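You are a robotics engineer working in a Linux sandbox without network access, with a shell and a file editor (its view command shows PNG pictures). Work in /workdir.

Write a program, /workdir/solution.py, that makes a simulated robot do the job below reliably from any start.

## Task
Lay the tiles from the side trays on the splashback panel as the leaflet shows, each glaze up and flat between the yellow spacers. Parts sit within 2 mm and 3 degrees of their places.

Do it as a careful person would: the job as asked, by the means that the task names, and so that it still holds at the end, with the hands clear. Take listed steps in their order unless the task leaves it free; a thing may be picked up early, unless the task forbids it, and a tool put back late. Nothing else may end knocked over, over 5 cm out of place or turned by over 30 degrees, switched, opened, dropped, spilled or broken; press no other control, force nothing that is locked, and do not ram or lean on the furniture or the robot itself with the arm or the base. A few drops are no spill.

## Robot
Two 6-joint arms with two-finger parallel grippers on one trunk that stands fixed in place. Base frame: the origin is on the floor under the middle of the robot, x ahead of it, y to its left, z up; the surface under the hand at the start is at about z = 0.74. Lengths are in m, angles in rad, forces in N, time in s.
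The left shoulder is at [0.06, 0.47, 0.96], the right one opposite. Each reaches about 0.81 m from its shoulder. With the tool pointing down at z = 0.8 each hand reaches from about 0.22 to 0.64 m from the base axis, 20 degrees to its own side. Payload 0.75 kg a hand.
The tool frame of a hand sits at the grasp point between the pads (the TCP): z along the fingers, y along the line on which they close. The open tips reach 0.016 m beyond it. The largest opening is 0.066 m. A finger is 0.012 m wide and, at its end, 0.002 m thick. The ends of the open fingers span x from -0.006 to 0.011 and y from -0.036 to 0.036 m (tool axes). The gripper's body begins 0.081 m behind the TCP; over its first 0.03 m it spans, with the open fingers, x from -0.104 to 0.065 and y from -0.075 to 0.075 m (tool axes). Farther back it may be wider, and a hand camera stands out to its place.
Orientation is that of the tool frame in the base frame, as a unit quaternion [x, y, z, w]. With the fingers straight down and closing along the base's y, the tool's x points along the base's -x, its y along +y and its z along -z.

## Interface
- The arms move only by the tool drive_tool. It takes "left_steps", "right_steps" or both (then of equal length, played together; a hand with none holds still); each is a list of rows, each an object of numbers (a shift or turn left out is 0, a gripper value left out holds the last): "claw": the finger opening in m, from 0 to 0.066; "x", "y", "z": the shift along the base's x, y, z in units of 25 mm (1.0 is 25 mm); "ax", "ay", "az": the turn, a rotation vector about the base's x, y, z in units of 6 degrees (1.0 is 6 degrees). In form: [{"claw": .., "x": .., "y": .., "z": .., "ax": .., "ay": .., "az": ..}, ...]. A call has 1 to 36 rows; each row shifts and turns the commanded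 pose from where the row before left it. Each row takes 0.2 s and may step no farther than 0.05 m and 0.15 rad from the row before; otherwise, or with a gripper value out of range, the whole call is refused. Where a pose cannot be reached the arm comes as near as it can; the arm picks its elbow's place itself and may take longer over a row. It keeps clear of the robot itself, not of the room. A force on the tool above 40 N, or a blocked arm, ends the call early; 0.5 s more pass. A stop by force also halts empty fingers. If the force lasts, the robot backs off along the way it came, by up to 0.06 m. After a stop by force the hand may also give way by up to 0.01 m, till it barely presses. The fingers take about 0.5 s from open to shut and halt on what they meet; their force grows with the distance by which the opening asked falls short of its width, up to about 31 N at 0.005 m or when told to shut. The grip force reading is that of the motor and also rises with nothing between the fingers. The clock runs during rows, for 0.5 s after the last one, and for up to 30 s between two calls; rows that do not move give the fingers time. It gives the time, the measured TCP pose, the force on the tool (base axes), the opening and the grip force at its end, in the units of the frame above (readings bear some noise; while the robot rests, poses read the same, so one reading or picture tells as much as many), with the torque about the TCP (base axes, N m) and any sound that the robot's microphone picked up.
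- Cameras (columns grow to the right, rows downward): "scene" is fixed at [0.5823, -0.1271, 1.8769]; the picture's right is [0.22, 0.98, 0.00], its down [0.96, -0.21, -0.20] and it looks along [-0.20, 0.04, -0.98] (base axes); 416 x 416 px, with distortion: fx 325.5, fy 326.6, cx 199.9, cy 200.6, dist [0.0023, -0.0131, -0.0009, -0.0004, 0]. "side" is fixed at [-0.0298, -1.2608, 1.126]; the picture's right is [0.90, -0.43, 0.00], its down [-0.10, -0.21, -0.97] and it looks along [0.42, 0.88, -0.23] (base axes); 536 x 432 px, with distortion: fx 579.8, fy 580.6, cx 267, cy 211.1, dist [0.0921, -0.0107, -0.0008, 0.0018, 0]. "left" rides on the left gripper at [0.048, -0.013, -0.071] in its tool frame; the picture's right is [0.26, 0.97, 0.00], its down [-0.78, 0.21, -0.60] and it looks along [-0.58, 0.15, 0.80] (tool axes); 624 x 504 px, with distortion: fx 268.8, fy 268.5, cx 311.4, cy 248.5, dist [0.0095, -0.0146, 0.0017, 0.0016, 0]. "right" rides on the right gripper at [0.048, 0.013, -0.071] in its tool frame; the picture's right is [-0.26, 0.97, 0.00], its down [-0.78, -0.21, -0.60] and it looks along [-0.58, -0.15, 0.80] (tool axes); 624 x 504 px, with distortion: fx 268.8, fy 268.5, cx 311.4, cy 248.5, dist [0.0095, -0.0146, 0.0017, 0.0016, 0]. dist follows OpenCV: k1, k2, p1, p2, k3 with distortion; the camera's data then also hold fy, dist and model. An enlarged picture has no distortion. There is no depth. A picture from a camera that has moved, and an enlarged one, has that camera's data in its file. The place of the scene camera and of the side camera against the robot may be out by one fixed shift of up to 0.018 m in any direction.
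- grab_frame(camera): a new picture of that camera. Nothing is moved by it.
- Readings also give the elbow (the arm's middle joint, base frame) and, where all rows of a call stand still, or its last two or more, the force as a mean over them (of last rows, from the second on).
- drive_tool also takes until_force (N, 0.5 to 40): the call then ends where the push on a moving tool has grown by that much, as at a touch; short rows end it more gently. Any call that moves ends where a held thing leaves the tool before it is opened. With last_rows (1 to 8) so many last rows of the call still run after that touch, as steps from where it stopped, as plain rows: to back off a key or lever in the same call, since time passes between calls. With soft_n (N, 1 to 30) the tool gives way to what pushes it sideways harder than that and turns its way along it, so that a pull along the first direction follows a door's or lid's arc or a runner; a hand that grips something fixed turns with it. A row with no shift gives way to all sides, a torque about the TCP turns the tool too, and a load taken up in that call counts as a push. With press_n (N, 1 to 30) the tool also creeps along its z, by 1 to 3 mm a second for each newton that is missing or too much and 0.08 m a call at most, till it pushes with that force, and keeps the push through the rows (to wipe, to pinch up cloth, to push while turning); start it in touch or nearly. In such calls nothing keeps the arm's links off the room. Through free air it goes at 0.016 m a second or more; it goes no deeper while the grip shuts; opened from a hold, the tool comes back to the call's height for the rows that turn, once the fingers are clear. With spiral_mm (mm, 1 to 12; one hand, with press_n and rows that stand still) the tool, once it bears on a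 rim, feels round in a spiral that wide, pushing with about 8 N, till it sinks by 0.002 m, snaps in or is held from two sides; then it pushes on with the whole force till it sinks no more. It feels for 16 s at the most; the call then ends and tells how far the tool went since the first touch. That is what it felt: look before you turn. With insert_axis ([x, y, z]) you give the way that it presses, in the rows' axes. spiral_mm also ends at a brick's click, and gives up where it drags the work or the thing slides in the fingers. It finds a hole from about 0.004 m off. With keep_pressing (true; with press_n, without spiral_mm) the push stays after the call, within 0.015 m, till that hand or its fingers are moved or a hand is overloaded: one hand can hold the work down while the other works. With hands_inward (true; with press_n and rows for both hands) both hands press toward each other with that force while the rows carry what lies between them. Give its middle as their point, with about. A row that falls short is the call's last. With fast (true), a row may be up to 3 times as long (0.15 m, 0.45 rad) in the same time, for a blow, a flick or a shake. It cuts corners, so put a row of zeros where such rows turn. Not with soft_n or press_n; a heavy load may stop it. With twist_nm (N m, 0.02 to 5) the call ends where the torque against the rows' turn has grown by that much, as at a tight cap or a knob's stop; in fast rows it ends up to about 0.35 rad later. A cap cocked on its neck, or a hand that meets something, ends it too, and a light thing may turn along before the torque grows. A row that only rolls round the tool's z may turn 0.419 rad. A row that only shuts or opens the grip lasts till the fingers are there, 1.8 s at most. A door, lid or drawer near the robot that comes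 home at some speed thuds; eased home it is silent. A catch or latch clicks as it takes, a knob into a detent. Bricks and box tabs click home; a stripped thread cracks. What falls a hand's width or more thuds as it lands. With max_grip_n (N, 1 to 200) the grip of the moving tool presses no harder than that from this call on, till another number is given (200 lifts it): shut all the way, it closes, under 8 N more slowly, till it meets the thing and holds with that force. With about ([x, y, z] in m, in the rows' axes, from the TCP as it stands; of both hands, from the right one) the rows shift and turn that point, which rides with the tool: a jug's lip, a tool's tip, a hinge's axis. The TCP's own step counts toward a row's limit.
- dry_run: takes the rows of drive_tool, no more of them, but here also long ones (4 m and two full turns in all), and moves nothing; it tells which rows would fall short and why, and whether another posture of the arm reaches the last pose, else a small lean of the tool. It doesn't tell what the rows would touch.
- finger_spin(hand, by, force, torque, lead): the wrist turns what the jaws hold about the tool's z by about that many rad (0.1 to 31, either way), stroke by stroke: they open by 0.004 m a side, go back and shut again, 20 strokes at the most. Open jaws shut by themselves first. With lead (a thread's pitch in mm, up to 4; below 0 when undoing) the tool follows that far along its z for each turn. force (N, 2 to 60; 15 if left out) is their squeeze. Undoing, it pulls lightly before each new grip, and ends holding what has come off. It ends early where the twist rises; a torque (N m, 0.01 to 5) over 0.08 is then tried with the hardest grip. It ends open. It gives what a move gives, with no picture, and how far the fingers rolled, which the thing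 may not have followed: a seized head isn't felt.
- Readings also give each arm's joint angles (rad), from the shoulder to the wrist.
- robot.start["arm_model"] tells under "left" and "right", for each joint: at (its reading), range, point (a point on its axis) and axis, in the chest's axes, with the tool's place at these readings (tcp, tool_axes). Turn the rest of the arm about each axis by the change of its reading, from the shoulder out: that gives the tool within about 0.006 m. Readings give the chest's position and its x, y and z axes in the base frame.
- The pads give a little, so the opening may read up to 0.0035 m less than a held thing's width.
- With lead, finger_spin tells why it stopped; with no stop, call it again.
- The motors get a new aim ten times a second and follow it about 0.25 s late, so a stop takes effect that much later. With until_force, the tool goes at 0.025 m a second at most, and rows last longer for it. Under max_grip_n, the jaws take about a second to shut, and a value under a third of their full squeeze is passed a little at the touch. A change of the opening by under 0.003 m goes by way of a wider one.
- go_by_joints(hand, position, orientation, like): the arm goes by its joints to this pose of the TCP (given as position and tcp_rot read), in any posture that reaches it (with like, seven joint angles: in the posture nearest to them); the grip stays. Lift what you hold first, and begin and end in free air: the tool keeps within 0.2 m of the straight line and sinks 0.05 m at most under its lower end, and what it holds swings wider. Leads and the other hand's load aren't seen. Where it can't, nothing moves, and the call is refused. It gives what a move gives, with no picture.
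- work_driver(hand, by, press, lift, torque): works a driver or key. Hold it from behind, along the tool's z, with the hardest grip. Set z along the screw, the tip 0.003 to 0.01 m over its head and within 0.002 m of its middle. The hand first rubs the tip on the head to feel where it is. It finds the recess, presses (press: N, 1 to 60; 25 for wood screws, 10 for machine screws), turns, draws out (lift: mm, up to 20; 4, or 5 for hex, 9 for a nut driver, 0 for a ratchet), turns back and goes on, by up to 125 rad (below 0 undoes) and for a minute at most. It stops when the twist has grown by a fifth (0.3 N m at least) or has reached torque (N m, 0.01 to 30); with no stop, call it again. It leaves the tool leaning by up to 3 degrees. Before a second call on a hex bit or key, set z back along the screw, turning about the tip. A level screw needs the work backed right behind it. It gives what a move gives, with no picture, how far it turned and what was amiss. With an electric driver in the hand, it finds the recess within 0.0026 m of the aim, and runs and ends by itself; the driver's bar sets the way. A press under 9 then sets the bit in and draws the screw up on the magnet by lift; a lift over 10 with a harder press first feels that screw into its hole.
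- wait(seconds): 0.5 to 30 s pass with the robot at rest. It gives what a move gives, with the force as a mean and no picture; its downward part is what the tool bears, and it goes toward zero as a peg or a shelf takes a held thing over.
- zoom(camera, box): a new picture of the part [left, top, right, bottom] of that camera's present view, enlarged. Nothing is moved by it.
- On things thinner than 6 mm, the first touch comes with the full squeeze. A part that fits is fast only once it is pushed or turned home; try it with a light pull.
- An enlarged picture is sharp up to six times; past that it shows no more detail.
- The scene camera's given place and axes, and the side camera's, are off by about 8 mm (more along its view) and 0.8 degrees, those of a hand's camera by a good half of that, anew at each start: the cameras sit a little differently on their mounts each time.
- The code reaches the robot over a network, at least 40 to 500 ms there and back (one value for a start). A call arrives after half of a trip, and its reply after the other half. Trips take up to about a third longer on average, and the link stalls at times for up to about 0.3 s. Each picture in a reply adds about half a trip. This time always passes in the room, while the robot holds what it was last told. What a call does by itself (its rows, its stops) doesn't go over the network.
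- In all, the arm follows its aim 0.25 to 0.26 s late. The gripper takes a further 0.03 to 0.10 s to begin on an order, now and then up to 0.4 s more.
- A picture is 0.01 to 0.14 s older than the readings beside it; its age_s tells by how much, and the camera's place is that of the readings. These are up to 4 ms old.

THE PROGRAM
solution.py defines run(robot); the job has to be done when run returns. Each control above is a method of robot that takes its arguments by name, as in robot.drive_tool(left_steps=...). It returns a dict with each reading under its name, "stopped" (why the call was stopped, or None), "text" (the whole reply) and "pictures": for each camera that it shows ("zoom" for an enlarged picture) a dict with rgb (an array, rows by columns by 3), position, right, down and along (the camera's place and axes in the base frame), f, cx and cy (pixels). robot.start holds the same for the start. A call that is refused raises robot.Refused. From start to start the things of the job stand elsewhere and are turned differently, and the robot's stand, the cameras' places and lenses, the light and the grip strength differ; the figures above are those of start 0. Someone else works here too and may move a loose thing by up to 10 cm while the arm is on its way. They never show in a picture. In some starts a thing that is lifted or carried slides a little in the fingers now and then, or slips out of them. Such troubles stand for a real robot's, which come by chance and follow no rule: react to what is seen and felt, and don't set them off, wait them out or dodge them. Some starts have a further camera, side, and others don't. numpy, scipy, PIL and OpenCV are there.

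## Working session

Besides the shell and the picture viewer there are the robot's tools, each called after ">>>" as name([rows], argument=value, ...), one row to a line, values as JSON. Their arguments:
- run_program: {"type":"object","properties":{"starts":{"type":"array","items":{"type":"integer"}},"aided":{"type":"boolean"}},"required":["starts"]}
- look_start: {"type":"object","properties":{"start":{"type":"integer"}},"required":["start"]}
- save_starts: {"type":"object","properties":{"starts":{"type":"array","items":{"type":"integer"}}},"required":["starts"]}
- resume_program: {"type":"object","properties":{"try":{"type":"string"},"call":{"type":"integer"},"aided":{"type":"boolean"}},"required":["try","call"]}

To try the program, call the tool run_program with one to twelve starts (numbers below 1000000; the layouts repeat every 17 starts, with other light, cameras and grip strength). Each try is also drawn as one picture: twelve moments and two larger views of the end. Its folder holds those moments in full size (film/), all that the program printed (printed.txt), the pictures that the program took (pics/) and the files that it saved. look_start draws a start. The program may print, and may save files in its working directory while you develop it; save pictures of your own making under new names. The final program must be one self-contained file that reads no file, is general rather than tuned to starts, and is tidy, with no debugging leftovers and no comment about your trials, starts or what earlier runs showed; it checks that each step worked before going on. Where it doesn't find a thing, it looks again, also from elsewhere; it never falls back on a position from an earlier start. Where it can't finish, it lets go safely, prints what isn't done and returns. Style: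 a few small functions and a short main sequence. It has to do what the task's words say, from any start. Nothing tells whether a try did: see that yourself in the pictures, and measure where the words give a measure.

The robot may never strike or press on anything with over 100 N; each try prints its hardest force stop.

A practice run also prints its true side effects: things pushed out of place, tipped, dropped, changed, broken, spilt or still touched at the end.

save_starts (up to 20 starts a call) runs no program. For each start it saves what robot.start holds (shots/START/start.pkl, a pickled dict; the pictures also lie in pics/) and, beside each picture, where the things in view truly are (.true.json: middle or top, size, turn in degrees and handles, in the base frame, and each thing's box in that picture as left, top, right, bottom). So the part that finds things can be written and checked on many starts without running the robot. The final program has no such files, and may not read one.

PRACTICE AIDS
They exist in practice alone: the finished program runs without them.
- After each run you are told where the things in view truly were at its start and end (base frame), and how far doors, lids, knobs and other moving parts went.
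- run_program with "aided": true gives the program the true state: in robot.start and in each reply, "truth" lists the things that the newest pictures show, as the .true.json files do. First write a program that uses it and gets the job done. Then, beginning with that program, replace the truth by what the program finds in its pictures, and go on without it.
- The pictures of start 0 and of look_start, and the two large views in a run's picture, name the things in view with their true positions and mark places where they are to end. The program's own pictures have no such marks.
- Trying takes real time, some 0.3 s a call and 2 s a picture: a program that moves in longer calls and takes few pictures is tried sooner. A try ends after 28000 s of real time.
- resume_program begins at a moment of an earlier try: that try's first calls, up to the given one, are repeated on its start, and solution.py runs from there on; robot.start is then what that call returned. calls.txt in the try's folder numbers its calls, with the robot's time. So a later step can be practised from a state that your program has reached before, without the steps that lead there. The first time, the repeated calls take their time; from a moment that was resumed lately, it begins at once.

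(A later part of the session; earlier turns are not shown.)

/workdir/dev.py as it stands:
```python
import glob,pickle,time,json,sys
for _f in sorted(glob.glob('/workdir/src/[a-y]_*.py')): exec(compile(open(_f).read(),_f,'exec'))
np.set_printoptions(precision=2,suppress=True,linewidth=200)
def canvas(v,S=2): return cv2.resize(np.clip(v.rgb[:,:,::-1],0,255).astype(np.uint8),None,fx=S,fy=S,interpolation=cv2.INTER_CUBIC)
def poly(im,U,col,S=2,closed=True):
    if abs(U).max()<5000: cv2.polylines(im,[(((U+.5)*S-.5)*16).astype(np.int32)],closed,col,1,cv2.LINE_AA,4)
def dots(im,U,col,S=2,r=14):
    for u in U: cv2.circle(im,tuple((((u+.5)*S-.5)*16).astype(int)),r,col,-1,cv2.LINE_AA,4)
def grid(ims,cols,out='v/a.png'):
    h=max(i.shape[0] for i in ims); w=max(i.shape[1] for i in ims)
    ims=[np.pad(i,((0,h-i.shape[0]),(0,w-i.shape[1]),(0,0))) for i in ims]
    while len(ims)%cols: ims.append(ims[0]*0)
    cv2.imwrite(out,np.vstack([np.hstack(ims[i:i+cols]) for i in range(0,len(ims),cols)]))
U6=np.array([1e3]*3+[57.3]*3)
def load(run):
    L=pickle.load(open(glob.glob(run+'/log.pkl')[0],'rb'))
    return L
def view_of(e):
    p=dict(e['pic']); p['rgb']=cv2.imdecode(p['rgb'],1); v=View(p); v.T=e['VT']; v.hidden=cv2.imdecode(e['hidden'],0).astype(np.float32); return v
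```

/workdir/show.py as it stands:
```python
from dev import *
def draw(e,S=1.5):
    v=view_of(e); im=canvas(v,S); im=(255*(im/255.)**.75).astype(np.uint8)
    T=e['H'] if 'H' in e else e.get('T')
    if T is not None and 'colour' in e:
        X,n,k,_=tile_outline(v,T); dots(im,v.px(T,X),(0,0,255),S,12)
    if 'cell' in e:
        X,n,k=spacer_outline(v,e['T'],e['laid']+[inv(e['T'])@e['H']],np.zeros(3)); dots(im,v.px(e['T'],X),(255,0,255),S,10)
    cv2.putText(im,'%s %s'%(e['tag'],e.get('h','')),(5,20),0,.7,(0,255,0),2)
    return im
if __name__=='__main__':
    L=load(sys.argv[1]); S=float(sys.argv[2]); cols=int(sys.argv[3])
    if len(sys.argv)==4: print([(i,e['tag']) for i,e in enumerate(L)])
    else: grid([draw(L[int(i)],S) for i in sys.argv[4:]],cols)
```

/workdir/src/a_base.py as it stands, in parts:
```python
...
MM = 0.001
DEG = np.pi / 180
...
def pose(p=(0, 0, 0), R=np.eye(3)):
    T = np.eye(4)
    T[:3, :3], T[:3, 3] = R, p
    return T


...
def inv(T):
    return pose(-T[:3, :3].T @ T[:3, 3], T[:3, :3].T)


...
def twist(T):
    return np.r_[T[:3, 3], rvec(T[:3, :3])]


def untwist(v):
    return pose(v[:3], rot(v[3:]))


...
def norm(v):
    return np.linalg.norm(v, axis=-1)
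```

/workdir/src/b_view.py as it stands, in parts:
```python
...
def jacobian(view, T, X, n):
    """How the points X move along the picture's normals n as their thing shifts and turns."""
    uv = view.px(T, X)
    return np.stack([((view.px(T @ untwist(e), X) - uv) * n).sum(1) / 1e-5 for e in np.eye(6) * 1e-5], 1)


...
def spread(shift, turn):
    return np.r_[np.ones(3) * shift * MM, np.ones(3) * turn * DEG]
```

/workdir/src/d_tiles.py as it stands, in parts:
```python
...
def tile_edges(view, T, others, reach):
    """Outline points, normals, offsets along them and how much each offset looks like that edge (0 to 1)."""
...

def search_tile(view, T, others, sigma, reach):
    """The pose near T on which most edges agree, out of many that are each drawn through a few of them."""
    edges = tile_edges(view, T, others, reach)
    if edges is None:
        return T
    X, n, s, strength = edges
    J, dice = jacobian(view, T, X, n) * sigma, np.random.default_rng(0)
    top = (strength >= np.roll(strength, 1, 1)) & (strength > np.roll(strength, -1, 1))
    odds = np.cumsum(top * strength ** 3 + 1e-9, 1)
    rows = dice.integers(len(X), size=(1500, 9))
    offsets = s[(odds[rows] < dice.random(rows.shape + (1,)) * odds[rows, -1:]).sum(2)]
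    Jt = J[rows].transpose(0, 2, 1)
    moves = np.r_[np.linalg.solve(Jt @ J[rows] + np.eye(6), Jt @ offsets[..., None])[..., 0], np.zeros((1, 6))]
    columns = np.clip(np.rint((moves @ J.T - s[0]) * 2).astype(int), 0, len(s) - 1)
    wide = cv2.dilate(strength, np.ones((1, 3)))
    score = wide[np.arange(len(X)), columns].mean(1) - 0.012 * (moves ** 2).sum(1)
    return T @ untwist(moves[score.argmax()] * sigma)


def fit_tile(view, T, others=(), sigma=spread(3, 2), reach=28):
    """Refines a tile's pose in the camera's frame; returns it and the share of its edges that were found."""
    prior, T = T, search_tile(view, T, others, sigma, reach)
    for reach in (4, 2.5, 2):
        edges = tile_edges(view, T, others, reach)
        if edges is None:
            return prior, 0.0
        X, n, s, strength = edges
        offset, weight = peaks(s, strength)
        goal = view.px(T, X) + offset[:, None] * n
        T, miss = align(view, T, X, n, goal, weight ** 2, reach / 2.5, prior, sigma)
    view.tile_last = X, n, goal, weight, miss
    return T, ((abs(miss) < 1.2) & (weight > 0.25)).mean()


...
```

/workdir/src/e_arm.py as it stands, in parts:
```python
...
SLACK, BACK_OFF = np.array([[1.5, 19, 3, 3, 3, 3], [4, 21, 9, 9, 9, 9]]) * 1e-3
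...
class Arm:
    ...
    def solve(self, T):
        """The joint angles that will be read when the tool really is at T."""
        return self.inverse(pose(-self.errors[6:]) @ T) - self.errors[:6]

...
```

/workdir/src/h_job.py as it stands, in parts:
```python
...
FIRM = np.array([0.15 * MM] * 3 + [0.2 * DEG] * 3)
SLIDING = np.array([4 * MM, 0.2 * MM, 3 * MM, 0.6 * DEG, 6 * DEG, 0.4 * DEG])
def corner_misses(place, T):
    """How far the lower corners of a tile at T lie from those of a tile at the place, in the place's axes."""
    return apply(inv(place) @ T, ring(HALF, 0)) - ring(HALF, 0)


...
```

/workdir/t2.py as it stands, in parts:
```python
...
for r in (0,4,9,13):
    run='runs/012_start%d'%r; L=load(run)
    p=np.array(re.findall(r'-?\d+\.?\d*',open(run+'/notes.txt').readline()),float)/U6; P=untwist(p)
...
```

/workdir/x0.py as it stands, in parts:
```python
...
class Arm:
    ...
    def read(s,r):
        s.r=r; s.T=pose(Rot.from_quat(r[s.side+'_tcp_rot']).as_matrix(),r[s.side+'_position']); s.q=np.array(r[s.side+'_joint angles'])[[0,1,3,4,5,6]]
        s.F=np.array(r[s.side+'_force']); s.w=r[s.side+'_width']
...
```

```bash
cd /workdir && cat > ctx.sh <<'E'
#!/bin/bash
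# ctx.sh run pattern before after [maxcount]
grep -m${5:-1} -B$3 -A$4 -E "$2" runs/${1/_/_start}/notes.txt | sed -E 's/ +/ /g; s/\[ /[/g' | cut -c1-175
E
chmod +x ctx.sh; ./ctx.sh 013_0 "did not go between" 31 12
```

```text
 held 1.00 0.00 [0.08 0.01 0.06 0.1 0.1 -0.18] depth 4.8 0.0468
MOVE (1, 2) black right direct [363.47 0. 0. ] lean 18 back 1 t 411.4
 spot 1.00 [1.61 0.22 0.05 0.03 0.32 -0.39] 0.14
 pick 0 0.94 [-1.25 -0.72 -0.81] [-0.04 -0.28 -0.14] black [30. 40. 34.] [69. 65. 52.] [1.0, 3.7, 3.4]
 pick 1 0.90 [-1.01 -2.49 -1.33] [0.23 -0.11 0.2 ] black [23. 31. 26.] [65. 62. 50.] [-3.4, -5.2, 4.9]
 pick 2 0.94 [-0.71 -0.21 -0.45] [0.13 -0.05 0.06] black [26. 34. 29.] [67. 64. 51.] [0.9, 2.5, 4.0]
 held 0.98 0.00 [0.12 -0.1 0.25 -0.02 -0.26 0.19] depth 5.7 0.0471
 held 0.99 0.00 [-0.02 0.02 0.01 0.01 -0.07 -0.02] depth 5.7 0.0471
 lay 0 roll 0 panel 0.93 [0.97 0.89 160. ] [-6.45 -5.87 -7.34 -0.65 0.73 -0.26] aside 6.56 above -2.9 [-10.3, -10.4, 1.8] 1.003
 held 0.92 0.00 [-0.03 0.03 0.02 0.01 -0.05 -0.03] depth 5.7 0.0471
 lay 1 roll 0 panel 0.94 [0.96 0.91 98. ] [-3.53 -2.57 -3.37 -0.19 0.25 -0.05] aside 3.56 above 0.7 [-5.9, -7.3, 3.5] 1.031
 held 0.87 0.88 [0.01 -0.01 -0.01 0.03 0.06 -0.04] depth 5.7 0.0471
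 lay 2 roll 0 panel 0.95 [0.98 0.91 125. ] [-0.54 -2.73 0.68 0.01 0.16 -0.22] aside 2.82 above 4.6 [-2.8, -1.7, 7.3] 1.042
 held 0.84 0.88 [0.01 -0.01 -0.01 0.02 0.09 -0.03] depth 5.7 0.0471
 lay 3 roll 0 panel 0.96 [0.99 0.93 100. ] [-0.82 -2.29 0.6 -0.25 -0.08 -0.07] aside 2.32 above 4.6 [0.6, 0.9, 7.0] 1.043
 held 0.82 0.95 [0.07 -0.01 0.11 0.03 0.02 -0.02] depth 5.8 0.0471
 lay 4 roll 0 panel 0.96 [1. 0.92 97. ] [-2.32 -1.84 0.46 -0.49 0.15 0.15] aside 2.38 above 4.6 [-4.3, -4.4, 9.8] 1.044
 held 0.86 0.91 [0.02 -0.03 -0. 0.01 0.1 -0.01] depth 5.7 0.0471
 lay 5 roll 0 panel 0.96 [0.99 0.92 103. ] [-1.08 -2.89 0.52 0. -0.01 -0.3 ] aside 3.02 above 4.4 [-2.3, -1.1, 9.5] 1.039
 held 0.86 0.88 [0.04 -0.03 0.02 0.01 0.08 -0.02] depth 5.7 0.0471
 lay 6 roll 0 panel 0.96 [0.99 0.92 99. ] [-1.57 -2.35 0.51 -0.25 0.33 0.15] aside 2.42 above 4.6 [-8.7, -8.7, 9.2] 1.044
 held 0.83 0.91 [0.02 -0.03 -0.01 0. 0.12 0.01] depth 5.7 0.0471
 lay 7 roll 0 panel 0.95 [0.97 0.93 100. ] [-1.51 -2.95 0.47 -0.42 0.12 0.11] aside 3.00 above 4.6 [-9.4, -8.8, 9.6] 1.041
 held 0.79 0.85 [0.08 -0.02 0.11 0. 0.06 0.01] depth 5.8 0.0471
 lay 8 roll 0 panel 0.95 [0.97 0.93 96. ] [-3.02 -3.19 0.49 -0.39 0.1 -0.1 ] aside 3.23 above 4.6 [-6.2, -5.2, 9.5] 1.038
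 held 0.98 0.00 [0.06 0. 0.03 -0. 0.11 0.02] depth 5.7 0.0471
 lay 9 roll 0 panel 0.96 [1. 0.93 99. ] [-3.46 -3.87 0.39 -0.46 0.58 -0.13] aside 3.93 above 4.7 [-13.5, -12.4, 12.0] 1.040
 held 0.84 0.88 [0.07 0. 0.07 -0.01 0.06 0.01] depth 5.8 0.0471
 lay 10 roll 0 panel 0.97 [1. 0.94 101. ] [-2.94 -4.03 0.39 -0.35 0.42 0.12] aside 4.08 above 4.6 [-14.1, -13.7, 11.3] 1.038
 held 0.90 0.90 [-0.8 0. 1.76 -0.03 0.69 -0.11] depth 7.5 0.0471
 lay 11 roll 0 panel 0.98 [0.99 0.97 94. ] [-3.47 -1.32 1.47 -0.12 0.82 -0.06] aside 3.50 above 5.8 [-6.4, -7.0, 9.3] 1.043
TROUBLE a tile did not go between the spacers 541.2
survey 9 bla*0.364,-0.004(0.68 1.55 1.01) unshown []
MOVE (1, 2) black right direct [363.95 -4.22 0. ] lean 18 back 1 t 559.9
 examine 1.00 [-0.99 2.62 -3.07 -0.16 0.44 -0.48]
 on panel [-58.32 218.5 -20.07 -0.16 0.44 -1.32]
MOVE (1, 2) black right direct [362.97 -1.6 -0.48] lean 18 back 1 t 569.6
 spot 1.00 [0.29 0.3 -0.45 0.22 -0.28 -0.05] 0.15
 pick 0 0.92 [-3.35 -7.43 -4.07] [0.12 -0.46 0.03] black [24. 33. 28.] [61. 57. 45.] [-1.4, -3.8, 4.1]
 pick 1 0.92 [-2.41 -3.06 -4.06] [0.14 0. -0.1 ] black [19. 26. 21.] [54. 52. 40.] [-2.0, -4.5, 4.7]
 pick 2 0.92 [-2.41 -3.52 -4.59] [0.16 -0.07 -0.25] black [22. 30. 25.] [62. 60. 47.] [-1.2, -3.0, 4.4]
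 pick 3 0.91 [-1.94 -2.11 -4.19] [0.11 -0.02 -0.1 ] black [19. 26. 22.] [54. 52. 40.] [-1.5, -3.1, 3.7]
TROUBLE the fingers did not get down beside a tile 601.7
survey 9 bla*0.362,-0.010(0.67 1.66 1.01) unshown []
```

```bash
cd /workdir && cat > t4.py <<'E'
from dev import *
np.set_printoptions(precision=0)
G=pickle.load(open('runs/%s/lags.pkl'%sys.argv[1].replace('_','_start'),'rb'))
k=0
for name,lead,q,way,aim,got,rise,w,F in G:
    if name==sys.argv[2] and lead: print(k,lead,(q*1e3),'lag',(got-aim+way*SLACK)*1e3,way,'H'*(w<.05))
    k+=1
E
python3 t4.py 013_0 right | head -48
```

```text
0 20 [1027.  657. 1527.   -0.  958. 1027.] lag [-2. 23.  4.  5. -2. -1.] [ 1.  1.  1.  1. -1.  1.] 
1 7 [ 831.  900. 1092. -470.  857. 1075.] lag [-1. 27.  3.  3. -0. -5.] [ 1.  1.  1. -1. -1.  1.] 
2 21 [-1035.    61.  1722.     6.  1347.  -242.] lag [-2. 21. -1. -3.  8. -3.] [ 1.  1.  1. -1. -1.  1.] 
6 18 [ 275. 1137.  879. -777. 1242. 1912.] lag [-2. 20. 13.  2. -8.  3.] [ 1.  1.  1. -1. -1.  1.] 
10 14 [ 940. 1310.  522. -697.  897. 1311.] lag [ -0.  19.  28.  -8. -10.  12.] [ 1.  1. -1. -1. -1.  1.] H
14 13 [  73.  777. 1448.  238.  476. -405.] lag [-1. 21. 11.  3. -4. -7.] [ 1.  1.  1.  1. -1. -1.] 
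17 12 [ 833. 1265.  504. -372. 1068.  986.] lag [  2.  14.  30.   0. -15.   9.] [ 1.  1.  1. -1. -1.  1.] H
21 10 [ 241.  810. 1339.    9.  666.   12.] lag [-4. 22.  5.  1. -2. -1.] [ 1.  1.  1. -1. -1.  1.] 
26 13 [1110.  987. 1009. -329. 1014. 1304.] lag [ 2. 21. 13. -2. -5.  5.] [ 1.  1.  1. -1. -1.  1.] H
28 22 [-1046.    52.  1733.     5.  1347.  -234.] lag [-3. 20.  4.  3. -2. -3.] [ 1.  1.  1. -1. -1.  1.] 
40 13 [ -88.  682. 1579.  163.  572. -381.] lag [-4. 20.  8.  3. -3. -6.] [ 1.  1.  1.  1. -1. -1.] 
44 12 [ 737. 1164.  671. -242. 1065.  849.] lag [ 1. 22. 17.  2. -6. -2.] [ 1.  1.  1. -1. -1.  1.] H
49 11 [  78.  636. 1664.   75.  517. -161.] lag [-2. 20.  8.  5.  1. -5.] [ 1.  1.  1.  1. -1. -1.] 
55 9 [ 666. 1018.  955. -244.  913.  813.] lag [-2. 20. 24.  3. -4. -3.] [ 1.  1.  1. -1. -1.  1.] H
59 7 [ 245.  624. 1686.    4.  503.    7.] lag [ -2.  17.  16.   8. -11.  -3.] [ 1.  1.  1. -1. -1.  1.] 
63 6 [ 586.  919. 1150. -244.  802.  750.] lag [-1. 20. 18. -3. -8.  4.] [ 1.  1.  1. -1. -1.  1.] H
67 19 [-1050.    47.  1741.    -0.  1342.  -237.] lag [-8. 15. 12.  1. -7. -8.] [ 1.  1.  1. -1. -1.  1.] 
84 23 [1123.  978. 1033. -339. 1001. 1324.] lag [ 0. 22. 12.  0. -5.  8.] [ 1.  1.  1. -1. -1.  1.] 
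87 5 [ 865. 1157.  683. -270. 1087.  988.] lag [ -0.  16.  29.   1. -16.   7.] [ 1.  1.  1. -1. -1.  1.] H
94 22 [-1050.    46.  1741.    -1.  1341.  -236.] lag [-6. 18.  7. -1. -7.  2.] [ 1.  1.  1. -1. -1.  1.] 
107 23 [1122.  975. 1039. -339.  999. 1324.] lag [-1. 16. 25. -2. -6.  8.] [ 1.  1.  1. -1. -1.  1.] 
114 5 [ 801. 1007.  980. -276.  935.  966.] lag [  2.  20.  32.  -2. -10.  10.] [ 1.  1.  1. -1. -1.  1.] H
136 5 [1111.  994. 1013. -344. 1003. 1318.] lag [ 4. 13. 26. -3. -5. 10.] [ 1.  1.  1. -1. -1.  1.] H
138 22 [-1050.    45.  1742.    -1.  1341.  -235.] lag [-11.  17.   4.   3.   0. -10.] [ 1.  1.  1. -1. -1.  1.] 
139 22 [1117.  945. 1045. -332. 1023. 1310.] lag [ 2. 11. 32. -1. -8. 14.] [ 1.  1.  1. -1. -1.  1.] 
140 1 [1119.  979. 1027. -328. 1016. 1321.] lag [  4.   8.  37. -11. -18.  22.] [ 1.  1.  1. -1. -1.  1.] 
154 22 [-1049.    46.  1741.    -1.  1341.  -235.] lag [-11.  17.   0.  -1.   6.  -9.] [ 1.  1.  1. -1. -1.  1.] 
155 22 [ 919.  844. 1238.  255.  809. -773.] lag [  1.   4.  33.   4. -11.   3.] [ 1.  1.  1.  1. -1. -1.] 
156 1 [ 951.  878. 1228.  203.  766. -698.] lag [ 2.  6. 31.  5. -5.  1.] [ 1.  1.  1.  1. -1. -1.] 
170 22 [-1049.    47.  1741.     1.  1342.  -237.] lag [-12.  18.  -5.  -2.   8. -10.] [ 1.  1.  1.  1. -1. -1.] 
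171 22 [1115.  918. 1097. -338.  997. 1316.] lag [ 1.  8. 22. -0.  3.  7.] [ 1.  1.  1. -1. -1.  1.] 
172 1 [1126.  968. 1060. -359.  999. 1345.] lag [ 1. 12. 22.  1.  5.  9.] [ 1.  1.  1. -1. -1.  1.] 
178 5 [ 802. 1010.  977. -281.  938.  963.] lag [ 3.  4. 34. -3. -5. 12.] [ 1.  1.  1. -1. -1.  1.] H
200 5 [1107.  995. 1006. -324. 1017. 1293.] lag [-0.  6. 30. -4. -3.  7.] [ 1.  1.  1. -1. -1.  1.] H
202 22 [-1050.    46.  1741.     2.  1342.  -237.] lag [-14.  22. -11.   1.  10. -12.] [ 1.  1.  1. -1. -1.  1.] 
203 22 [1119.  925. 1083. -332. 1004. 1315.] lag [ 2.  8. 24. -8.  4. 13.] [ 1.  1.  1. -1. -1.  1.] 
204 22 [-1050.    46.  1741.     2.  1342.  -237.] lag [-10.  21.  -9.  -1.   8.  -6.] [ 1.  1.  1. -1. -1.  1.] 
212 24 [1153. 1116.  764. -316. 1136. 1303.] lag [ 2.  0. 39. -6. -9. 16.] [ 1.  1.  1. -1. -1.  1.] 
226 24 [-1049.    47.  1740.     2.  1342.  -236.] lag [-10.  17. -11.  -3.  11.  -4.] [ 1.  1.  1. -1. -1.  1.] 
227 23 [1137. 1039.  865. -316. 1111. 1294.] lag [ 2.  3. 33. -5. -3. 13.] [ 1.  1.  1. -1. -1.  1.] 
228 1 [1151. 1099.  792. -326. 1145. 1295.] lag [ 3.  1. 38. -9. -8. 15.] [ 1.  1.  1. -1. -1.  1.] 
242 23 [-1049.    48.  1740.     2.  1342.  -237.] lag [-8. 18. -8. -3. 10. -6.] [ 1.  1.  1. -1. -1.  1.] 
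243 23 [ 951.  926. 1080.  245.  879. -725.] lag [ 1.  5. 33.  0. -9.  2.] [ 1.  1.  1.  1. -1. -1.] 
```

```bash
cd /workdir && ./ctx.sh 013_1 "force on" 6 1; grep -h "force on" runs/013_start1/notes.txt runs/013_start5/notes.txt; ./ctx.sh 013_5 "force on" 8 1; echo; ./ctx.sh 013_5 "lost from" 5 1;  echo; ./ctx.sh 013_13 "lost from" 5 1; echo; ./ctx.sh 013_13 "cannot be laid" 6 0; echo;  ./ctx.sh 013_2 "cannot be laid" 6 0
```

```text
 pick 1 1.00 [-0.51 0.4 -0.58] [0.01 0.14 0.03] blue [19. 29. 47.] [47. 39. 31.] [-6.7, 3.2, 5.6]
 held 1.00 0.00 [0.05 0.02 0.17 0.23 -0.03 0.11] depth 5.7 0.0468
 held 0.91 0.00 [-0.05 0.02 -0.15 -0.01 0.05 -0. ] depth 5.6 0.0468
 lay 0 roll 0 panel 0.88 [0.91 0.84 148. ] [-2.68 -0.05 -8.02 0.4 0.71 0.28] aside 2.80 above -3.6 [-2.6, 2.6, 2.4] 1.293
 held 0.90 0.00 [-0.05 0.02 -0.15 -0.01 0.04 -0.01] depth 5.6 0.0468
 lay 1 roll 0 panel 0.85 [0.39 0.58 112. ] [-2.59 1.44 -3.95 0.9 0.12 -0.03] aside 2.60 above 0.4 [-11.4, 19.5, 3.3] 1.306
TROUBLE the left arm stopped: stopped in row 3 (left hand): the force on the tool passed its limit at 40 N (the readings are from after the stop); the commanded pose is now th
survey 10 blu*0.358,-0.001(0.75 2.14 1.15) unshown []
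TROUBLE the left arm stopped: stopped in row 3 (left hand): the force on the tool passed its limit at 40 N (the readings are from after the stop); the commanded pose is now the measured one 385.5
TROUBLE the right arm stopped: stopped in row 3 (right hand): the force on the tool passed its limit at 40 N (the readings are from after the stop); the commanded pose is now the measured one 104.2
 spot 1.00 [-11.62 10.12 0.26 1.19 0.53 -1.04] 1.88
 pick 0 1.00 [-2.99 1.67 -5.35] [0.04 -0.54 0.3 ] white [59. 62. 59.] [43. 39. 32.] [-17.5, 0.9, 5.1]
 pick 1 1.00 [0.05 -1.16 -0.25] [-0.1 0.06 -0.05] white [60. 61. 58.] [43. 38. 30.] [-9.1, 0.3, 4.8]
 held 1.00 0.00 [0.02 -0.13 -0.01 -0.31 0.02 0.14] depth 5.3 0.0467
 held 0.95 0.00 [-0.02 0.07 -0.06 -0.03 0.01 -0.01] depth 5.2 0.0467
 lay 0 roll 4 panel 0.99 [1. 0.97 160. ] [-5.29 -4.25 -7.09 -0.37 0.73 0.94] aside 5.69 above -3.5 [3.2, 4.2, 3.1] 1.313
 held 0.98 0.00 [-0.03 0.07 -0.05 -0.01 0. -0.02] depth 5.2 0.0467
 lay 1 roll 6 panel 0.99 [1. 0.98 151. ] [-0.8 -0.79 -2.21 -0.32 0.47 -0.03] aside 0.81 above 1.5 [-8.7, -9.6, 4.3] 1.342
TROUBLE the right arm stopped: stopped in row 3 (right hand): the force on the tool passed its limit at 40 N (the readings are from after the stop); the commanded pose is now 
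survey 18 whi*0.385,-0.004(0.77 1.95 1.08) unshown []

 pick 1 1.00 [-0.43 -0.05 0.03] [0.04 -0.17 0.04] white [66. 68. 65.] [52. 46. 38.] [3.3, -1.1, 3.6]
 held 1.00 0.00 [0.21 0. 0.27 -0.08 -0.06 -0.08] depth 5.2 0.047
MOVE (2, 5) white left direct [381.82 0. 0. ] lean 30 back -0 t 61.6
 spot 1.00 [-11.54 3.82 0.05 -1.11 0.25 0.39] 1.51
 pick 0 0.16 [-0.77 1.62 -4.28] [-0.23 0.29 0.12] black [66. 86. 71.] [67. 88. 74.] [-2.8, 7.0, 4.1]
TROUBLE a tile was lost from sight 219.8
survey 17 whi*0.373,0.065(0.74 2.10 1.08) unshown []

 lay 2 roll 0 panel 0.90 [0.98 0.83 81. ] [0.13 0.69 -0.06 0.15 -0.11 -0.01] aside 0.70 above 3.7 [3.2, -3.1, 5.0] 1.301
 laid 0.94 panel 0.93 [1. 0.87 49. ] [0.14 -0.01 -0.51 0.14 -0.19 -0.07] white
MOVE (2, 1) white right direct [502.5 -389.06 12. ] lean 18 back 1 t 195.7
 spot 1.00 [-0.47 -2.36 -1.11 0.12 -0.08 1.77] 0.51
 pick 0 0.00 [-2.25 0.51 -0.71] [0. 0. -0.] black [106. 114. 112.] [108. 117. 114.] [-0.5, 0.7, 4.7]
TROUBLE a tile was lost from sight 243.5
survey 14 whi*0.581,-0.418(0.59 2.08 1.08) unshown []

 pick 0 1.00 [0.81 3.84 -2.14] [-0.25 0.05 -0.19] blue [18. 28. 46.] [42. 37. 29.] [-13.4, 4.8, 4.5]
 pick 1 0.99 [1.01 2.1 -2.71] [-0.22 0.05 -0.17] blue [14. 23. 40.] [38. 34. 26.] [-16.1, 6.5, 5.8]
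 pick 2 0.97 [0.28 1.13 -1.42] [-0.05 -0.02 0.04] blue [15. 26. 45.] [43. 37. 29.] [-17.7, 6.7, 5.3]
 held 1.00 0.00 [0.04 0.03 -0.12 -0.29 0.01 0.05] depth 6.3 0.0468
 held 0.53 0.53 [-2.03 -0.05 2.95 0.12 -8.2 0.02] depth 9.6 0.0468
 lay 0 roll 0 panel 0.96 [0.96 0.96 171. ] [-4.83 4.2 0.16 -0.11 -7.92 0.15] aside 5.12 above 8.0 [-0.9, 0.0, 4.5] 1.317
TROUBLE a tile cannot be laid as it is held 354.4

 held 0.93 0.93 [1.3 0.04 -0.31 -0.51 -7.02 0.01] depth 5.3 0.0471
 lay 2 roll 0 panel 0.97 [1. 0.95 155. ] [3.58 -1.43 3.32 -0.68 -7.45 0.1 ] aside 3.80 above 10.6 [-2.0, 2.5, 4.7] 1.363
 held 0.64 0.64 [-0.87 0.15 1.67 -0.47 -8.88 -0.02] depth 7.2 0.0471
 lay 3 roll -2 panel 1.00 [1. 1. 110.] [-1.51 0.49 3.3 -0.81 -9.3 0.29] aside 1.92 above 11.0 [-5.1, 7.8, 5.5] 1.363
 held 0.75 0.75 [-1.12 0.08 1.56 -0.5 -2.74 -0.02] depth 8.8 0.0471
 lay 4 roll -8 panel 0.95 [0.99 0.92 145. ] [-1.82 -0.93 1.51 -0.58 -2.62 -0.32] aside 1.98 above 8.3 [3.1, -5.5, 5.1] 1.356
TROUBLE a tile cannot be laid as it is held 501.9
```

```bash
cd /workdir && cat > t5.py <<'E'
from dev import *
from show import draw
import re
ims=[]
for r in (13,2,3,5,1,0):
    L=load('runs/013_start%d'%r); prev=None
    for i,e in enumerate(L):
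        if e['tag'] in('held','lay'):
            T=e['H'] if 'H' in e else e['T']
            if prev is not None and norm(twist(inv(prev)@T)[3:])>2*DEG:
                print(r,i,e['tag'],twist(inv(prev)@T)*U6)
                if len(ims)<6: ims.append(draw(e,.8))
            prev=T
        else: prev=None
grid(ims,3)
E
python3 t5.py
```

```text
13 73 lay [-2.03 -0.05  2.95  0.12 -8.2   0.02]
13 142 lay [-0.76 -0.05  0.91  0.13  3.01  0.07]
2 19 lay [ 1.21 -0.05 -0.37 -0.15 -7.72  0.12]
2 86 lay [ 1.33  0.01 -0.25 -0.49 -7.01  0.03]
2 87 lay [-0.87  0.15  1.67 -0.47 -8.88 -0.02]
2 88 lay [-1.12  0.08  1.56 -0.5  -2.74 -0.02]
2 125 lay [-0.94  0.04  0.41  0.13  6.48 -0.07]
2 161 lay [-0.71 -0.04  0.41 -0.08  6.22  0.28]
2 185 lay [-0.61 -0.01  0.36 -0.66  2.64  0.08]
3 173 lay [-0.62  0.05 -2.28  0.22  4.77 -0.14]
3 175 lay [-0.62 -0.03  0.04 -0.    2.43 -0.03]
5 120 lay [ 0.4   0.11 -0.06  0.09 -3.5  -0.14]
5 156 lay [-0.9  -0.05  0.09  0.02  5.59  0.04]
0 29 lay [-0.54 -0.02  0.5  -0.1   2.45 -0.04]
0 47 lay [ 0.57  0.04 -0.09  0.12 -4.62 -0.11]
0 75 lay [-0.58  0.06  0.77 -0.03  2.41 -0.03]
```

View /workdir/v/a.png

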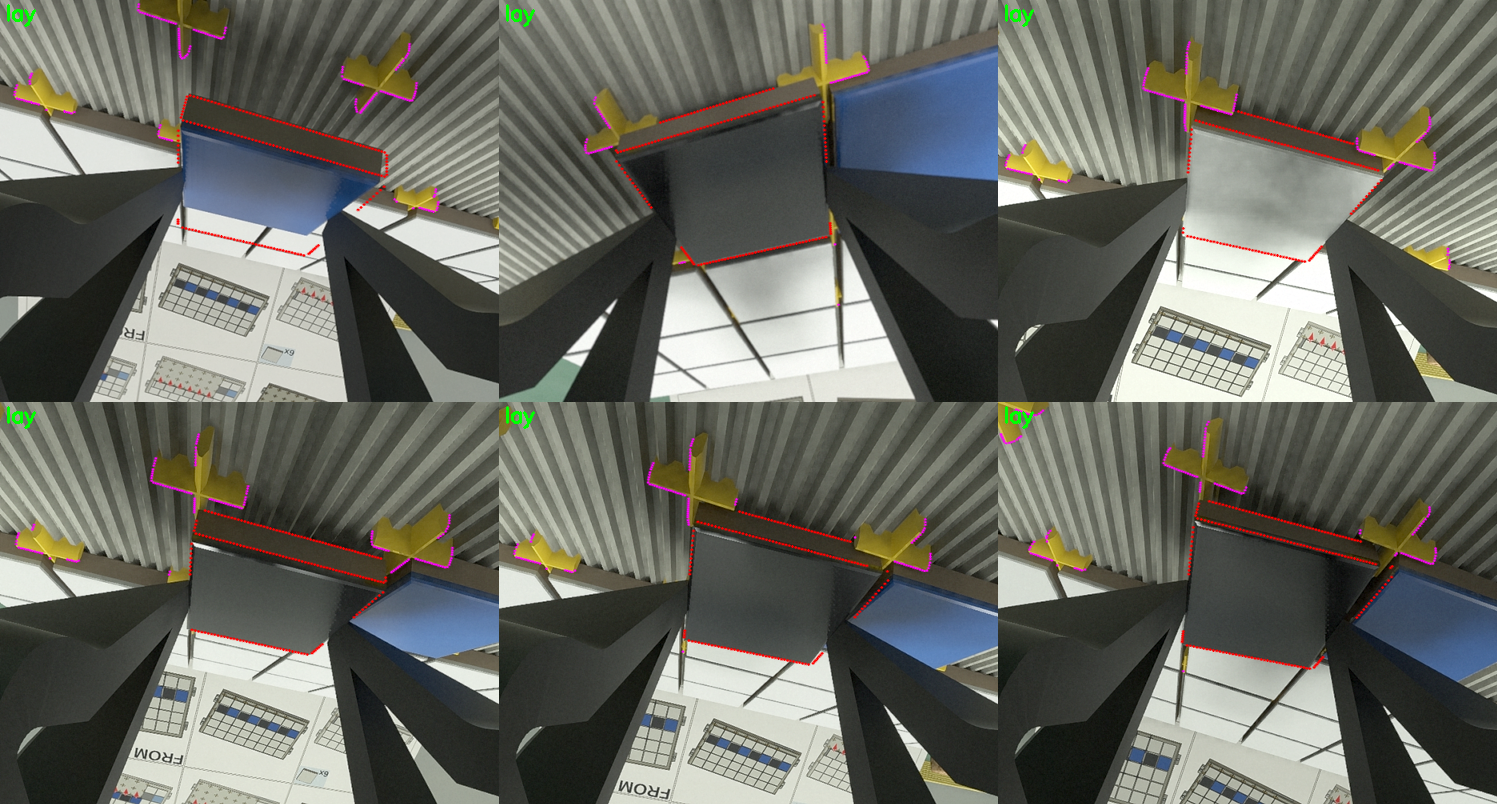

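```bash
cd /workdir && cat > t5.py <<'E'
from dev import *
from show import draw
L=load('runs/013_start13')
a,b=L[72],dict(L[73]); b['H']=a['T']
v=view_of(b); T,s=fit_tile(v,a['T'],sigma=FIRM,reach=6); print(s,twist(inv(a['T'])@T)*U6)
X,n,goal,w,miss=v.tile_last; print(np.c_[w,miss][::3].T)
grid([draw(a,2)[100:700,300:1000],draw(b,2)[100:700,300:1000]],2)
E
python3 t5.py
```

```text
0.06282722513089005 [ 0.01 -0.    0.01  0.    0.01 -0.  ]
[[ 0.08  0.    0.    0.39  0.12  0.36  0.19  0.05  0.04  0.02  0.33  0.03  0.08  0.01  0.02  0.01  0.02  0.01  0.01  0.11  0.92  0.81  0.    0.    0.    0.    0.02  0.    0.    0.01  0.01  0.02
   0.    0.    0.02  0.03  0.01  0.01  0.    0.    0.    0.    0.    0.    0.    0.    0.    0.    0.    0.    0.    0.    0.    0.    0.    0.    0.    0.    0.    0.    0.    0.49  0.58  0.  ]
 [-0.92 -1.98 -1.98 -1.94 -1.39 -0.62 -0.43  0.45  0.59 -1.12 -0.62 -0.17 -1.16 -0.71  1.12 -0.64  1.89 -1.13 -0.36 -0.14 -2.12  2.02 -2.03 -0.01 -2.   -1.5  -1.79 -2.25  1.65  0.45  1.    1.71
  -0.96 -0.71  0.33  0.58  1.55 -1.76 -2.   -2.    1.5   1.   -2.    0.63 -2.25 -2.25 -2.25 -2.25 -2.   -2.   -2.   -2.   -2.   -2.   -2.   -2.   -2.   -2.   -2.   -2.25 -1.75 -0.38 -0.31 -1.75]]
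```

View /workdir/v/a.png

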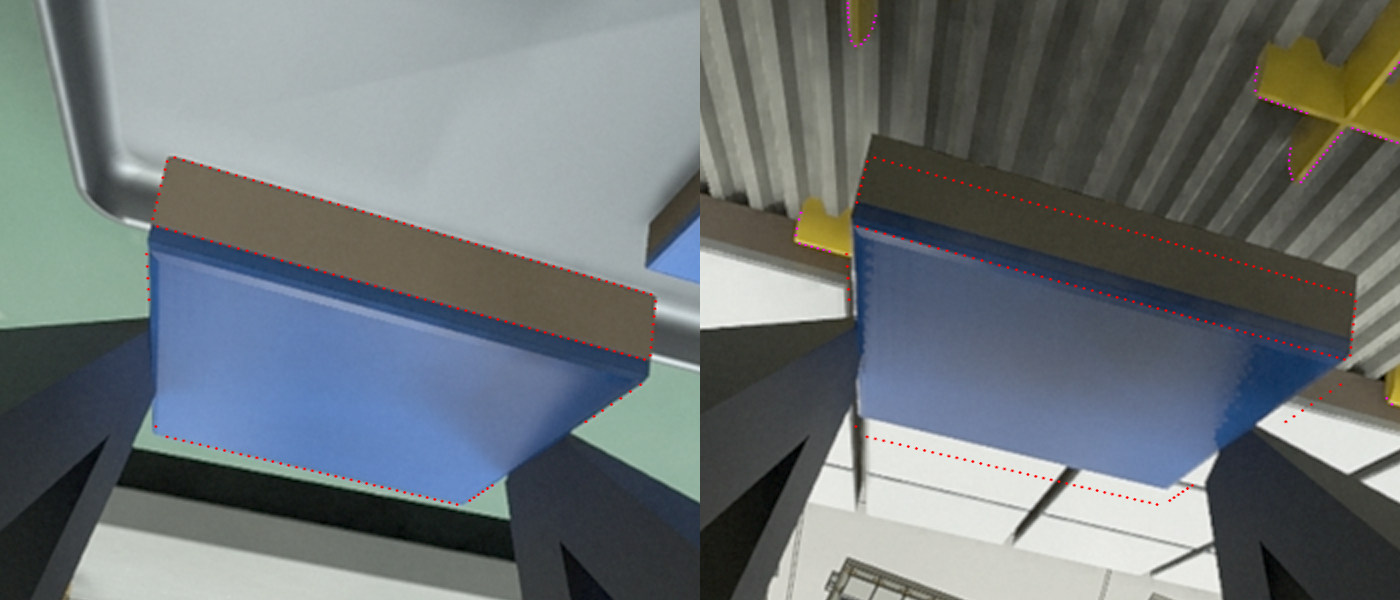

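```bash
cd /workdir && cp src/d_tiles.py old_tiles.py && python3 - <<'E'
p='src/d_tiles.py'; s=open(p).read()
a=s.index("def search_tile"); b=s.index("def fit_tile")
s=s[:a]+'''def search_tile(view, T, others, sigma, reach):
    """The pose near T on which most edges agree, out of many that are drawn through a few of them and then improved."""
    edges = tile_edges(view, T, others, reach)
    if edges is None:
        return T
    X, n, s, strength = edges
    J, dice, points = jacobian(view, T, X, n) * sigma, np.random.default_rng(0), np.arange(len(X))
    strength = strength * ((strength >= np.roll(strength, 1, 1)) & (strength > np.roll(strength, -1, 1)))
    odds, moves = np.cumsum(strength ** 3 + 1e-9, 1), [np.zeros((1, 6))]
    for count in (2, 3, 4, 5, 6, 8):
        rows = dice.integers(len(X), size=(400, count))
        offsets = s[(odds[rows] < dice.random(rows.shape + (1,)) * odds[rows, -1:]).sum(2)]
        Jt = J[rows].transpose(0, 2, 1)
        moves.append(np.linalg.solve(Jt @ J[rows] + np.eye(6), Jt @ offsets[..., None])[..., 0])
    moves = np.concatenate(moves)
    for width, keep in ((8, 500), (6, 200), (4, 60), (3, 20), (2, 1)):
        steps = np.arange(-width, width + 1)
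        windows = np.lib.stride_tricks.sliding_window_view(np.pad(strength, ((0, 0), (width, width))), len(steps), 1)
        windows = windows * (1 - 0.7 * (steps / width) ** 2)
        columns = np.clip(np.rint((moves @ J.T - s[0]) * 2).astype(int), 0, len(s) - 1)
        weights = windows.max(2)[points, columns]
        best = np.argsort(PEN * (moves ** 2).sum(1) - weights.mean(1))[:keep]
        offsets = (s + steps[windows.argmax(2)] / 2)[points, columns[best]]
        Jt = J.T * weights[best, None] ** 2 / width
        moves = np.linalg.solve(Jt @ J + np.eye(6), Jt @ offsets[..., None])[..., 0]
    return T @ untwist(moves[0] * sigma)


'''+s[b:]
open(p,'w').write(s)
E
cat > t6.py <<'E'
from dev import *
import dev
new=search_tile
src=open('old_tiles.py').read(); ns=dict(vars(dev)); exec(src[src.index('def search_tile'):src.index('def fit_tile')],ns); old=ns['search_tile']
D=[]
for r in (0,4,9,13):
    L=load('runs/012_start%d'%r)
    D+=[(view_of(e),e['H'],'lay') for e in L[::5] if e['tag']=='lay']+[(view_of(e),e['T'],'pick') for e in L[::9] if e['tag']=='pick']
def err(v,A,B): return abs(corner_misses(A,B)).max()*1e3
for name,f,pen in (('old',old,0),('new',new,.012),('new',new,.005)):
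    dev.search_tile=f; dev.PEN=pen; rng=np.random.default_rng(1); R={}; t0=time.time()
    for v,T,tag in D:
        for k in range(2):
            if tag=='lay':
                P=T@pose((0,0,.006))@untwist(rng.normal(size=6)*[2*MM,0,1.5*MM,0,6*DEG,0])@pose((0,0,-.006))
                F,s=fit_tile(v,P,sigma=SLIDING,reach=45)
            else:
                F,s=fit_tile(v,T@untwist(rng.normal(size=6)*spread(2,1.5)))
            R.setdefault(tag,[]).append((err(v,T,F),s))
    for tag,a in R.items():
        a=np.array(a); print(name,pen,tag,len(a),'ok<.5 %.2f <1 %.2f'%((a[:,0]<.5).mean(),(a[:,0]<1).mean()),'bad shares',np.sort(a[a[:,0]>=1,1])[::-1][:12],'%.0fs'%(time.time()-t0))
E
python3 t6.py
```

```text
old 0 lay 72 ok<.5 0.93 <1 0.93 bad shares [0.91 0.79 0.74 0.57 0.53] 2s
old 0 pick 56 ok<.5 0.96 <1 0.96 bad shares [0.85 0.72] 2s
new 0.012 lay 72 ok<.5 0.99 <1 0.99 bad shares [0.55] 5s
new 0.012 pick 56 ok<.5 0.95 <1 0.96 bad shares [0.84 0.67] 5s
new 0.005 lay 72 ok<.5 0.97 <1 0.97 bad shares [0.78 0.55] 5s
new 0.005 pick 56 ok<.5 0.95 <1 0.96 bad shares [0.86 0.84] 5s
```

```bash
cd /workdir && sed -i 's/PEN \* (moves/0.012 * (moves/' src/d_tiles.py; ./ctx.sh 013_2 "no white" 1 2; grep -E "^survey|TROUBLE|MOVE \(0" runs/013_start2/notes.txt | sed -n 7,36p | cut -c1-150; ./ctx.sh 013_3 "lie flat" 6 16;  ./ctx.sh 013_13 "slipped out" 5 22
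```

```text
 laid 0.96 panel 0.95 [1. 0.89 87. ] [0.08 -0.46 -0.1 -0.03 -0.31 -0.03] white
TROUBLE no white tile can be brought to its place 1380.3
survey 1 bla*0.444,-0.215(0.73 1.90 1.03) unshown []
TROUBLE no white tile can be brought to its place 1388.7
MOVE (0, 2) white right direct [ 510.   -393.14   18.  ] lean 18 back 1 t 875.2
MOVE (0, 4) white right direct [ 487.5  -324.14  -72.01] lean 34 back -0 t 916.4
TROUBLE a tile did not go between the spacers 991.6
survey 4 whi*0.355,-0.001(0.76 2.00 1.00) unshown []
MOVE (0, 4) white left direct [355.18  -0.64   0.  ] lean 18 back 1 t 782.3
MOVE (0, 4) white left direct [356.1   -2.44  -1.24] lean 18 back 1 t 1020.2
TROUBLE the left arm stopped: stopped in row 4 (left hand): the held thing left the tool; the commanded pose is now the measured one 1049.4
survey 4 whi*0.357,-0.004(0.77 2.00 1.00) unshown []
MOVE (0, 4) white left direct [356.68  -3.64   0.  ] lean 18 back 1 t 1054.4
MOVE (0, 4) white left direct [357.59  -4.65  -1.07] lean 18 back 1 t 1064.9
TROUBLE the left arm stopped: stopped in row 7 (left hand): the held thing left the tool; the commanded pose is now the measured one 1099.9
survey 4 whi*0.438,0.070(0.73 2.00 1.02) unshown []
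MOVE (0, 4) white left direct [437.91  70.     0.  ] lean 18 back 1 t 1104.9
MOVE (0, 1) white right direct [ 460.5  -481.64   12.  ] lean 18 back 1 t 1010.0
TROUBLE the right arm stopped: stopped in row 11 (right hand): the held thing left the tool; the commanded pose is now the measured one 1148.8
survey 3 whi*0.444,-0.215(0.73 1.89 1.03) unshown []
MOVE (0, 1) white right direct [ 443.68 -215.14    3.  ] lean 18 back 1 t 1153.4
MOVE (0, 1) white right direct [ 445.15 -216.54    3.94] lean 18 back 1 t 1162.7
TROUBLE the fingers did not get down beside a tile 1197.0
survey 3 whi*0.444,-0.215(0.73 1.89 1.03) unshown []
MOVE (0, 1) white right direct [ 443.68 -215.14  -87.01] lean 18 back 1 t 1205.0
MOVE (0, 1) white right direct [ 443.93 -219.48  -86.17] lean 18 back 1 t 1214.8
TROUBLE a tile has another colour than it seemed 1221.6
survey 3 bla*0.444,-0.215(0.73 1.89 1.03) unshown []
MOVE (0, 1) white right direct [ 441.   -412.64   15.  ] lean 14 back 2 t 1229.7
MOVE (0, 5) white right stage [ 421.5  -345.14   15.  ] lean 14 back 2 t 1266.0
MOVE (0, 5) white left direct [354.68   0.     0.  ] lean 18 back 1 t 1125.1
TROUBLE the left arm stopped: stopped in row 7 (left hand): the held thing left the tool; the commanded pose is now the measured one 1330.9
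survey 2 bla*0.444,-0.215(0.73 1.91 1.03) whi*0.433,0.122(0.69 1.92 1.03) unshown []
MOVE (0, 5) white left direct [433.47 121.7  -99.01] lean 18 back 1 t 1335.8
 lay 0 roll 0 panel 0.92 [1. 0.85 137. ] [-3.96 -1.96 -3.35 -0.21 0.47 0.25] aside 4.07 above 0.0 [2.1, 1.3, 4.3] 1.008
 held 0.90 0.97 [-0. -0.01 0.04 0. -0.05 -0.02] depth 4.9 0.047
 lay 1 roll 0 panel 0.97 [1. 0.94 82. ] [-4.33 -2.22 -4.03 -0.71 0.63 0.07] aside 4.36 above -0.4 [-7.4, -7.5, 3.6] 1.042
 held 0.89 0.96 [-0.02 -0.03 0.05 0. -0.08 0.02] depth 4.9 0.047
 lay 2 roll 0 panel 0.97 [1. 0.94 108. ] [0.39 0.51 1.07 0.16 -0.42 -0.23] aside 0.60 above 4.4 [1.4, 0.2, 3.7] 1.052
 laid 0.85 panel 0.86 [1. 0.72 128. ] [-0.42 1.08 3.53 -0.54 -2.5 -0.31] black
TROUBLE a tile does not lie flat 554.0
survey 9 whi*0.506,-0.108(0.66 2.05 1.01) unshown []
MOVE (1, 2) black right stage [505.91 -107.7 0. ] lean 18 back 1 t 562.1
 examine 0.92 [-5.98 2.78 9.85 -0.52 3.33 -0.62]
 on panel [73.31 131.43 9.75 -0.59 3.32 -0.06]
MOVE (1, 2) black right stage [499.55 -105.49 -0.55] lean 18 back 1 t 571.3
 spot 1.00 [0.7 0.37 0.31 -0.17 0.05 -0.17] 0.12
 pick 0 0.85 [-1.85 0.47 1.04] [-0.64 0.09 -0.37] white [61. 63. 64.] [59. 52. 42.] [-0.3, 0.9, 5.4]
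 pick 1 0.70 [-0.61 -0.9 -0.78] [-0.39 0.1 -0.4 ] black [46. 47. 46.] [54. 49. 39.] [-3.5, -3.4, 4.2]
TROUBLE the fingers closed on nothing 587.0
survey 9 whi*0.506,-0.108(0.66 2.05 1.00) unshown []
MOVE (1, 2) black right stage [505.91 -107.7 90.01] lean 18 back 1 t 594.7
 examine 0.82 [1.41 2.04 7.78 0.59 -1.88 -0.32]
 on panel [78.33 126.38 7.6 1.98 -0.98 90.53]
 laid 0.89 panel 0.95 [0.99 0.91 145. ] [0.31 -0.4 -0.6 -0.46 -0.19 -0.03] white
MOVE (1, 1) blue left stage [446. 344.33 0. ] lean 14 back 2 t 522.3
 spot 1.00 [-0.01 4.78 0.54 0.1 -0.01 1.34] 0.55
 spot 0.91 [-0.2 0.01 -0.59 0.15 -0.16 0.18] 0.17
 pick 0 0.97 [-4.68 -2.22 1.16] [0.6 -0.38 0.57] black [23. 32. 26.] [43. 44. 34.] [1.5, 1.3, 4.7]
 pick 1 0.93 [-0.6 -1.42 -2.08] [0.98 -0.15 0.36] black [23. 32. 26.] [44. 44. 35.] [0.7, 2.2, 4.2]
 pick 2 0.94 [-0.88 -3.57 -2.05] [0.52 -0.1 0.15] black [24. 33. 27.] [45. 44. 35.] [-1.7, -2.8, 3.0]
 pick 3 0.98 [-0.09 -1.18 0.58] [0.63 -0.04 -0.11] black [27. 38. 30.] [51. 51. 40.] [1.4, 2.6, 4.6]
TROUBLE a tile slipped out of the fingers 773.5
survey 10 whi*0.358,-0.003(0.69 2.05 1.08) unshown []
MOVE (1, 2) black left stage [435.5 330.94 84.01] lean 30 back -0 t 517.6
 spot 1.00 [3.79 4.91 1.67 0.79 -0.08 -0.07] 0.93
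 pick 0 0.80 [0.16 0.05 1.57] [-0.03 0.09 0.04] black [16. 18. 19.] [37. 33. 27.] [0.8, -1.1, 4.9]
 pick 1 0.71 [0.39 0.56 -0.02] [0.16 -0.1 0.15] black [17. 20. 20.] [31. 28. 22.] [-8.0, 4.8, 4.5]
 held 1.00 0.00 [0.11 -0.02 -0.04 -0.09 0.07 0.18] depth 5.0 0.0468
MOVE (1, 2) black right direct [362.47 -80. 0. ] lean 18 back 1 t 779.2
 spot 0.85 [-0.43 0.55 -0.72 0.74 -0.12 0.45] 0.47
 pick 0 0.96 [-0.51 -1.08 -1.13] [0.2 -0.51 0.42] black [25. 35. 28.] [52. 50. 41.] [0.9, 1.2, 4.7]
 pick 1 0.93 [-0.21 -1.11 -1.61] [0.49 -0.21 0.19] black [27. 38. 32.] [52. 52. 41.] [0.5, 1.3, 5.1]
 pick 2 0.93 [-0.44 -0.14 -0.68] [0.22 -0.17 0.04] black [24. 34. 27.] [47. 46. 37.] [1.4, 0.8, 4.6]
 held 1.00 0.00 [0.23 -0.15 0.39 -0.02 -0.32 0.05] depth 6.1 0.047
 held 0.93 0.00 [-0.01 -0.04 0.02 0.03 -0.03 0.03] depth 6.1 0.047
 lay 0 roll 0 panel 0.96 [1. 0.92 121. ] [-3.35 -2.34 -5.88 -0.63 0.73 0.06] aside 3.38 above -1.0 [-3.9, -5.5, 3.8] 1.012
 held 0.88 0.94 [-0.04 0.05 0.01 0.02 -0.06 -0.02] depth 6.1 0.047
 lay 1 roll 0 panel 0.96 [1. 0.91 103. ] [-1.08 -0.74 -2.36 0.03 0.08 0.06] aside 1.10 above 2.0 [-1.1, -1.6, 4.1] 1.030
 held 0.89 0.95 [-0.05 0.03 0.04 0. -0.07 -0.01] depth 6.1 0.047
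 lay 2 roll 0 panel 0.92 [0.99 0.85 106. ] [-0.09 -0.31 0.48 -0.06 -0.07 -0.15] aside 0.37 above 4.8 [2.6, 1.5, 4.3] 1.042
 laid 0.68 panel 0.88 [1. 0.76 95. ] [0.4 -0.38 -0.67 -0.35 0.37 0.02] black
TROUBLE a tile does not lie flat 848.9
survey 10 whi*0.358,-0.003(0.70 2.07 1.08) bla*0.500,-0.077(0.41 1.08 1.07) unshown []
MOVE (1, 2) black right direct [500.31 -76.64 0. ] lean 18 back 1 t 857.1
```

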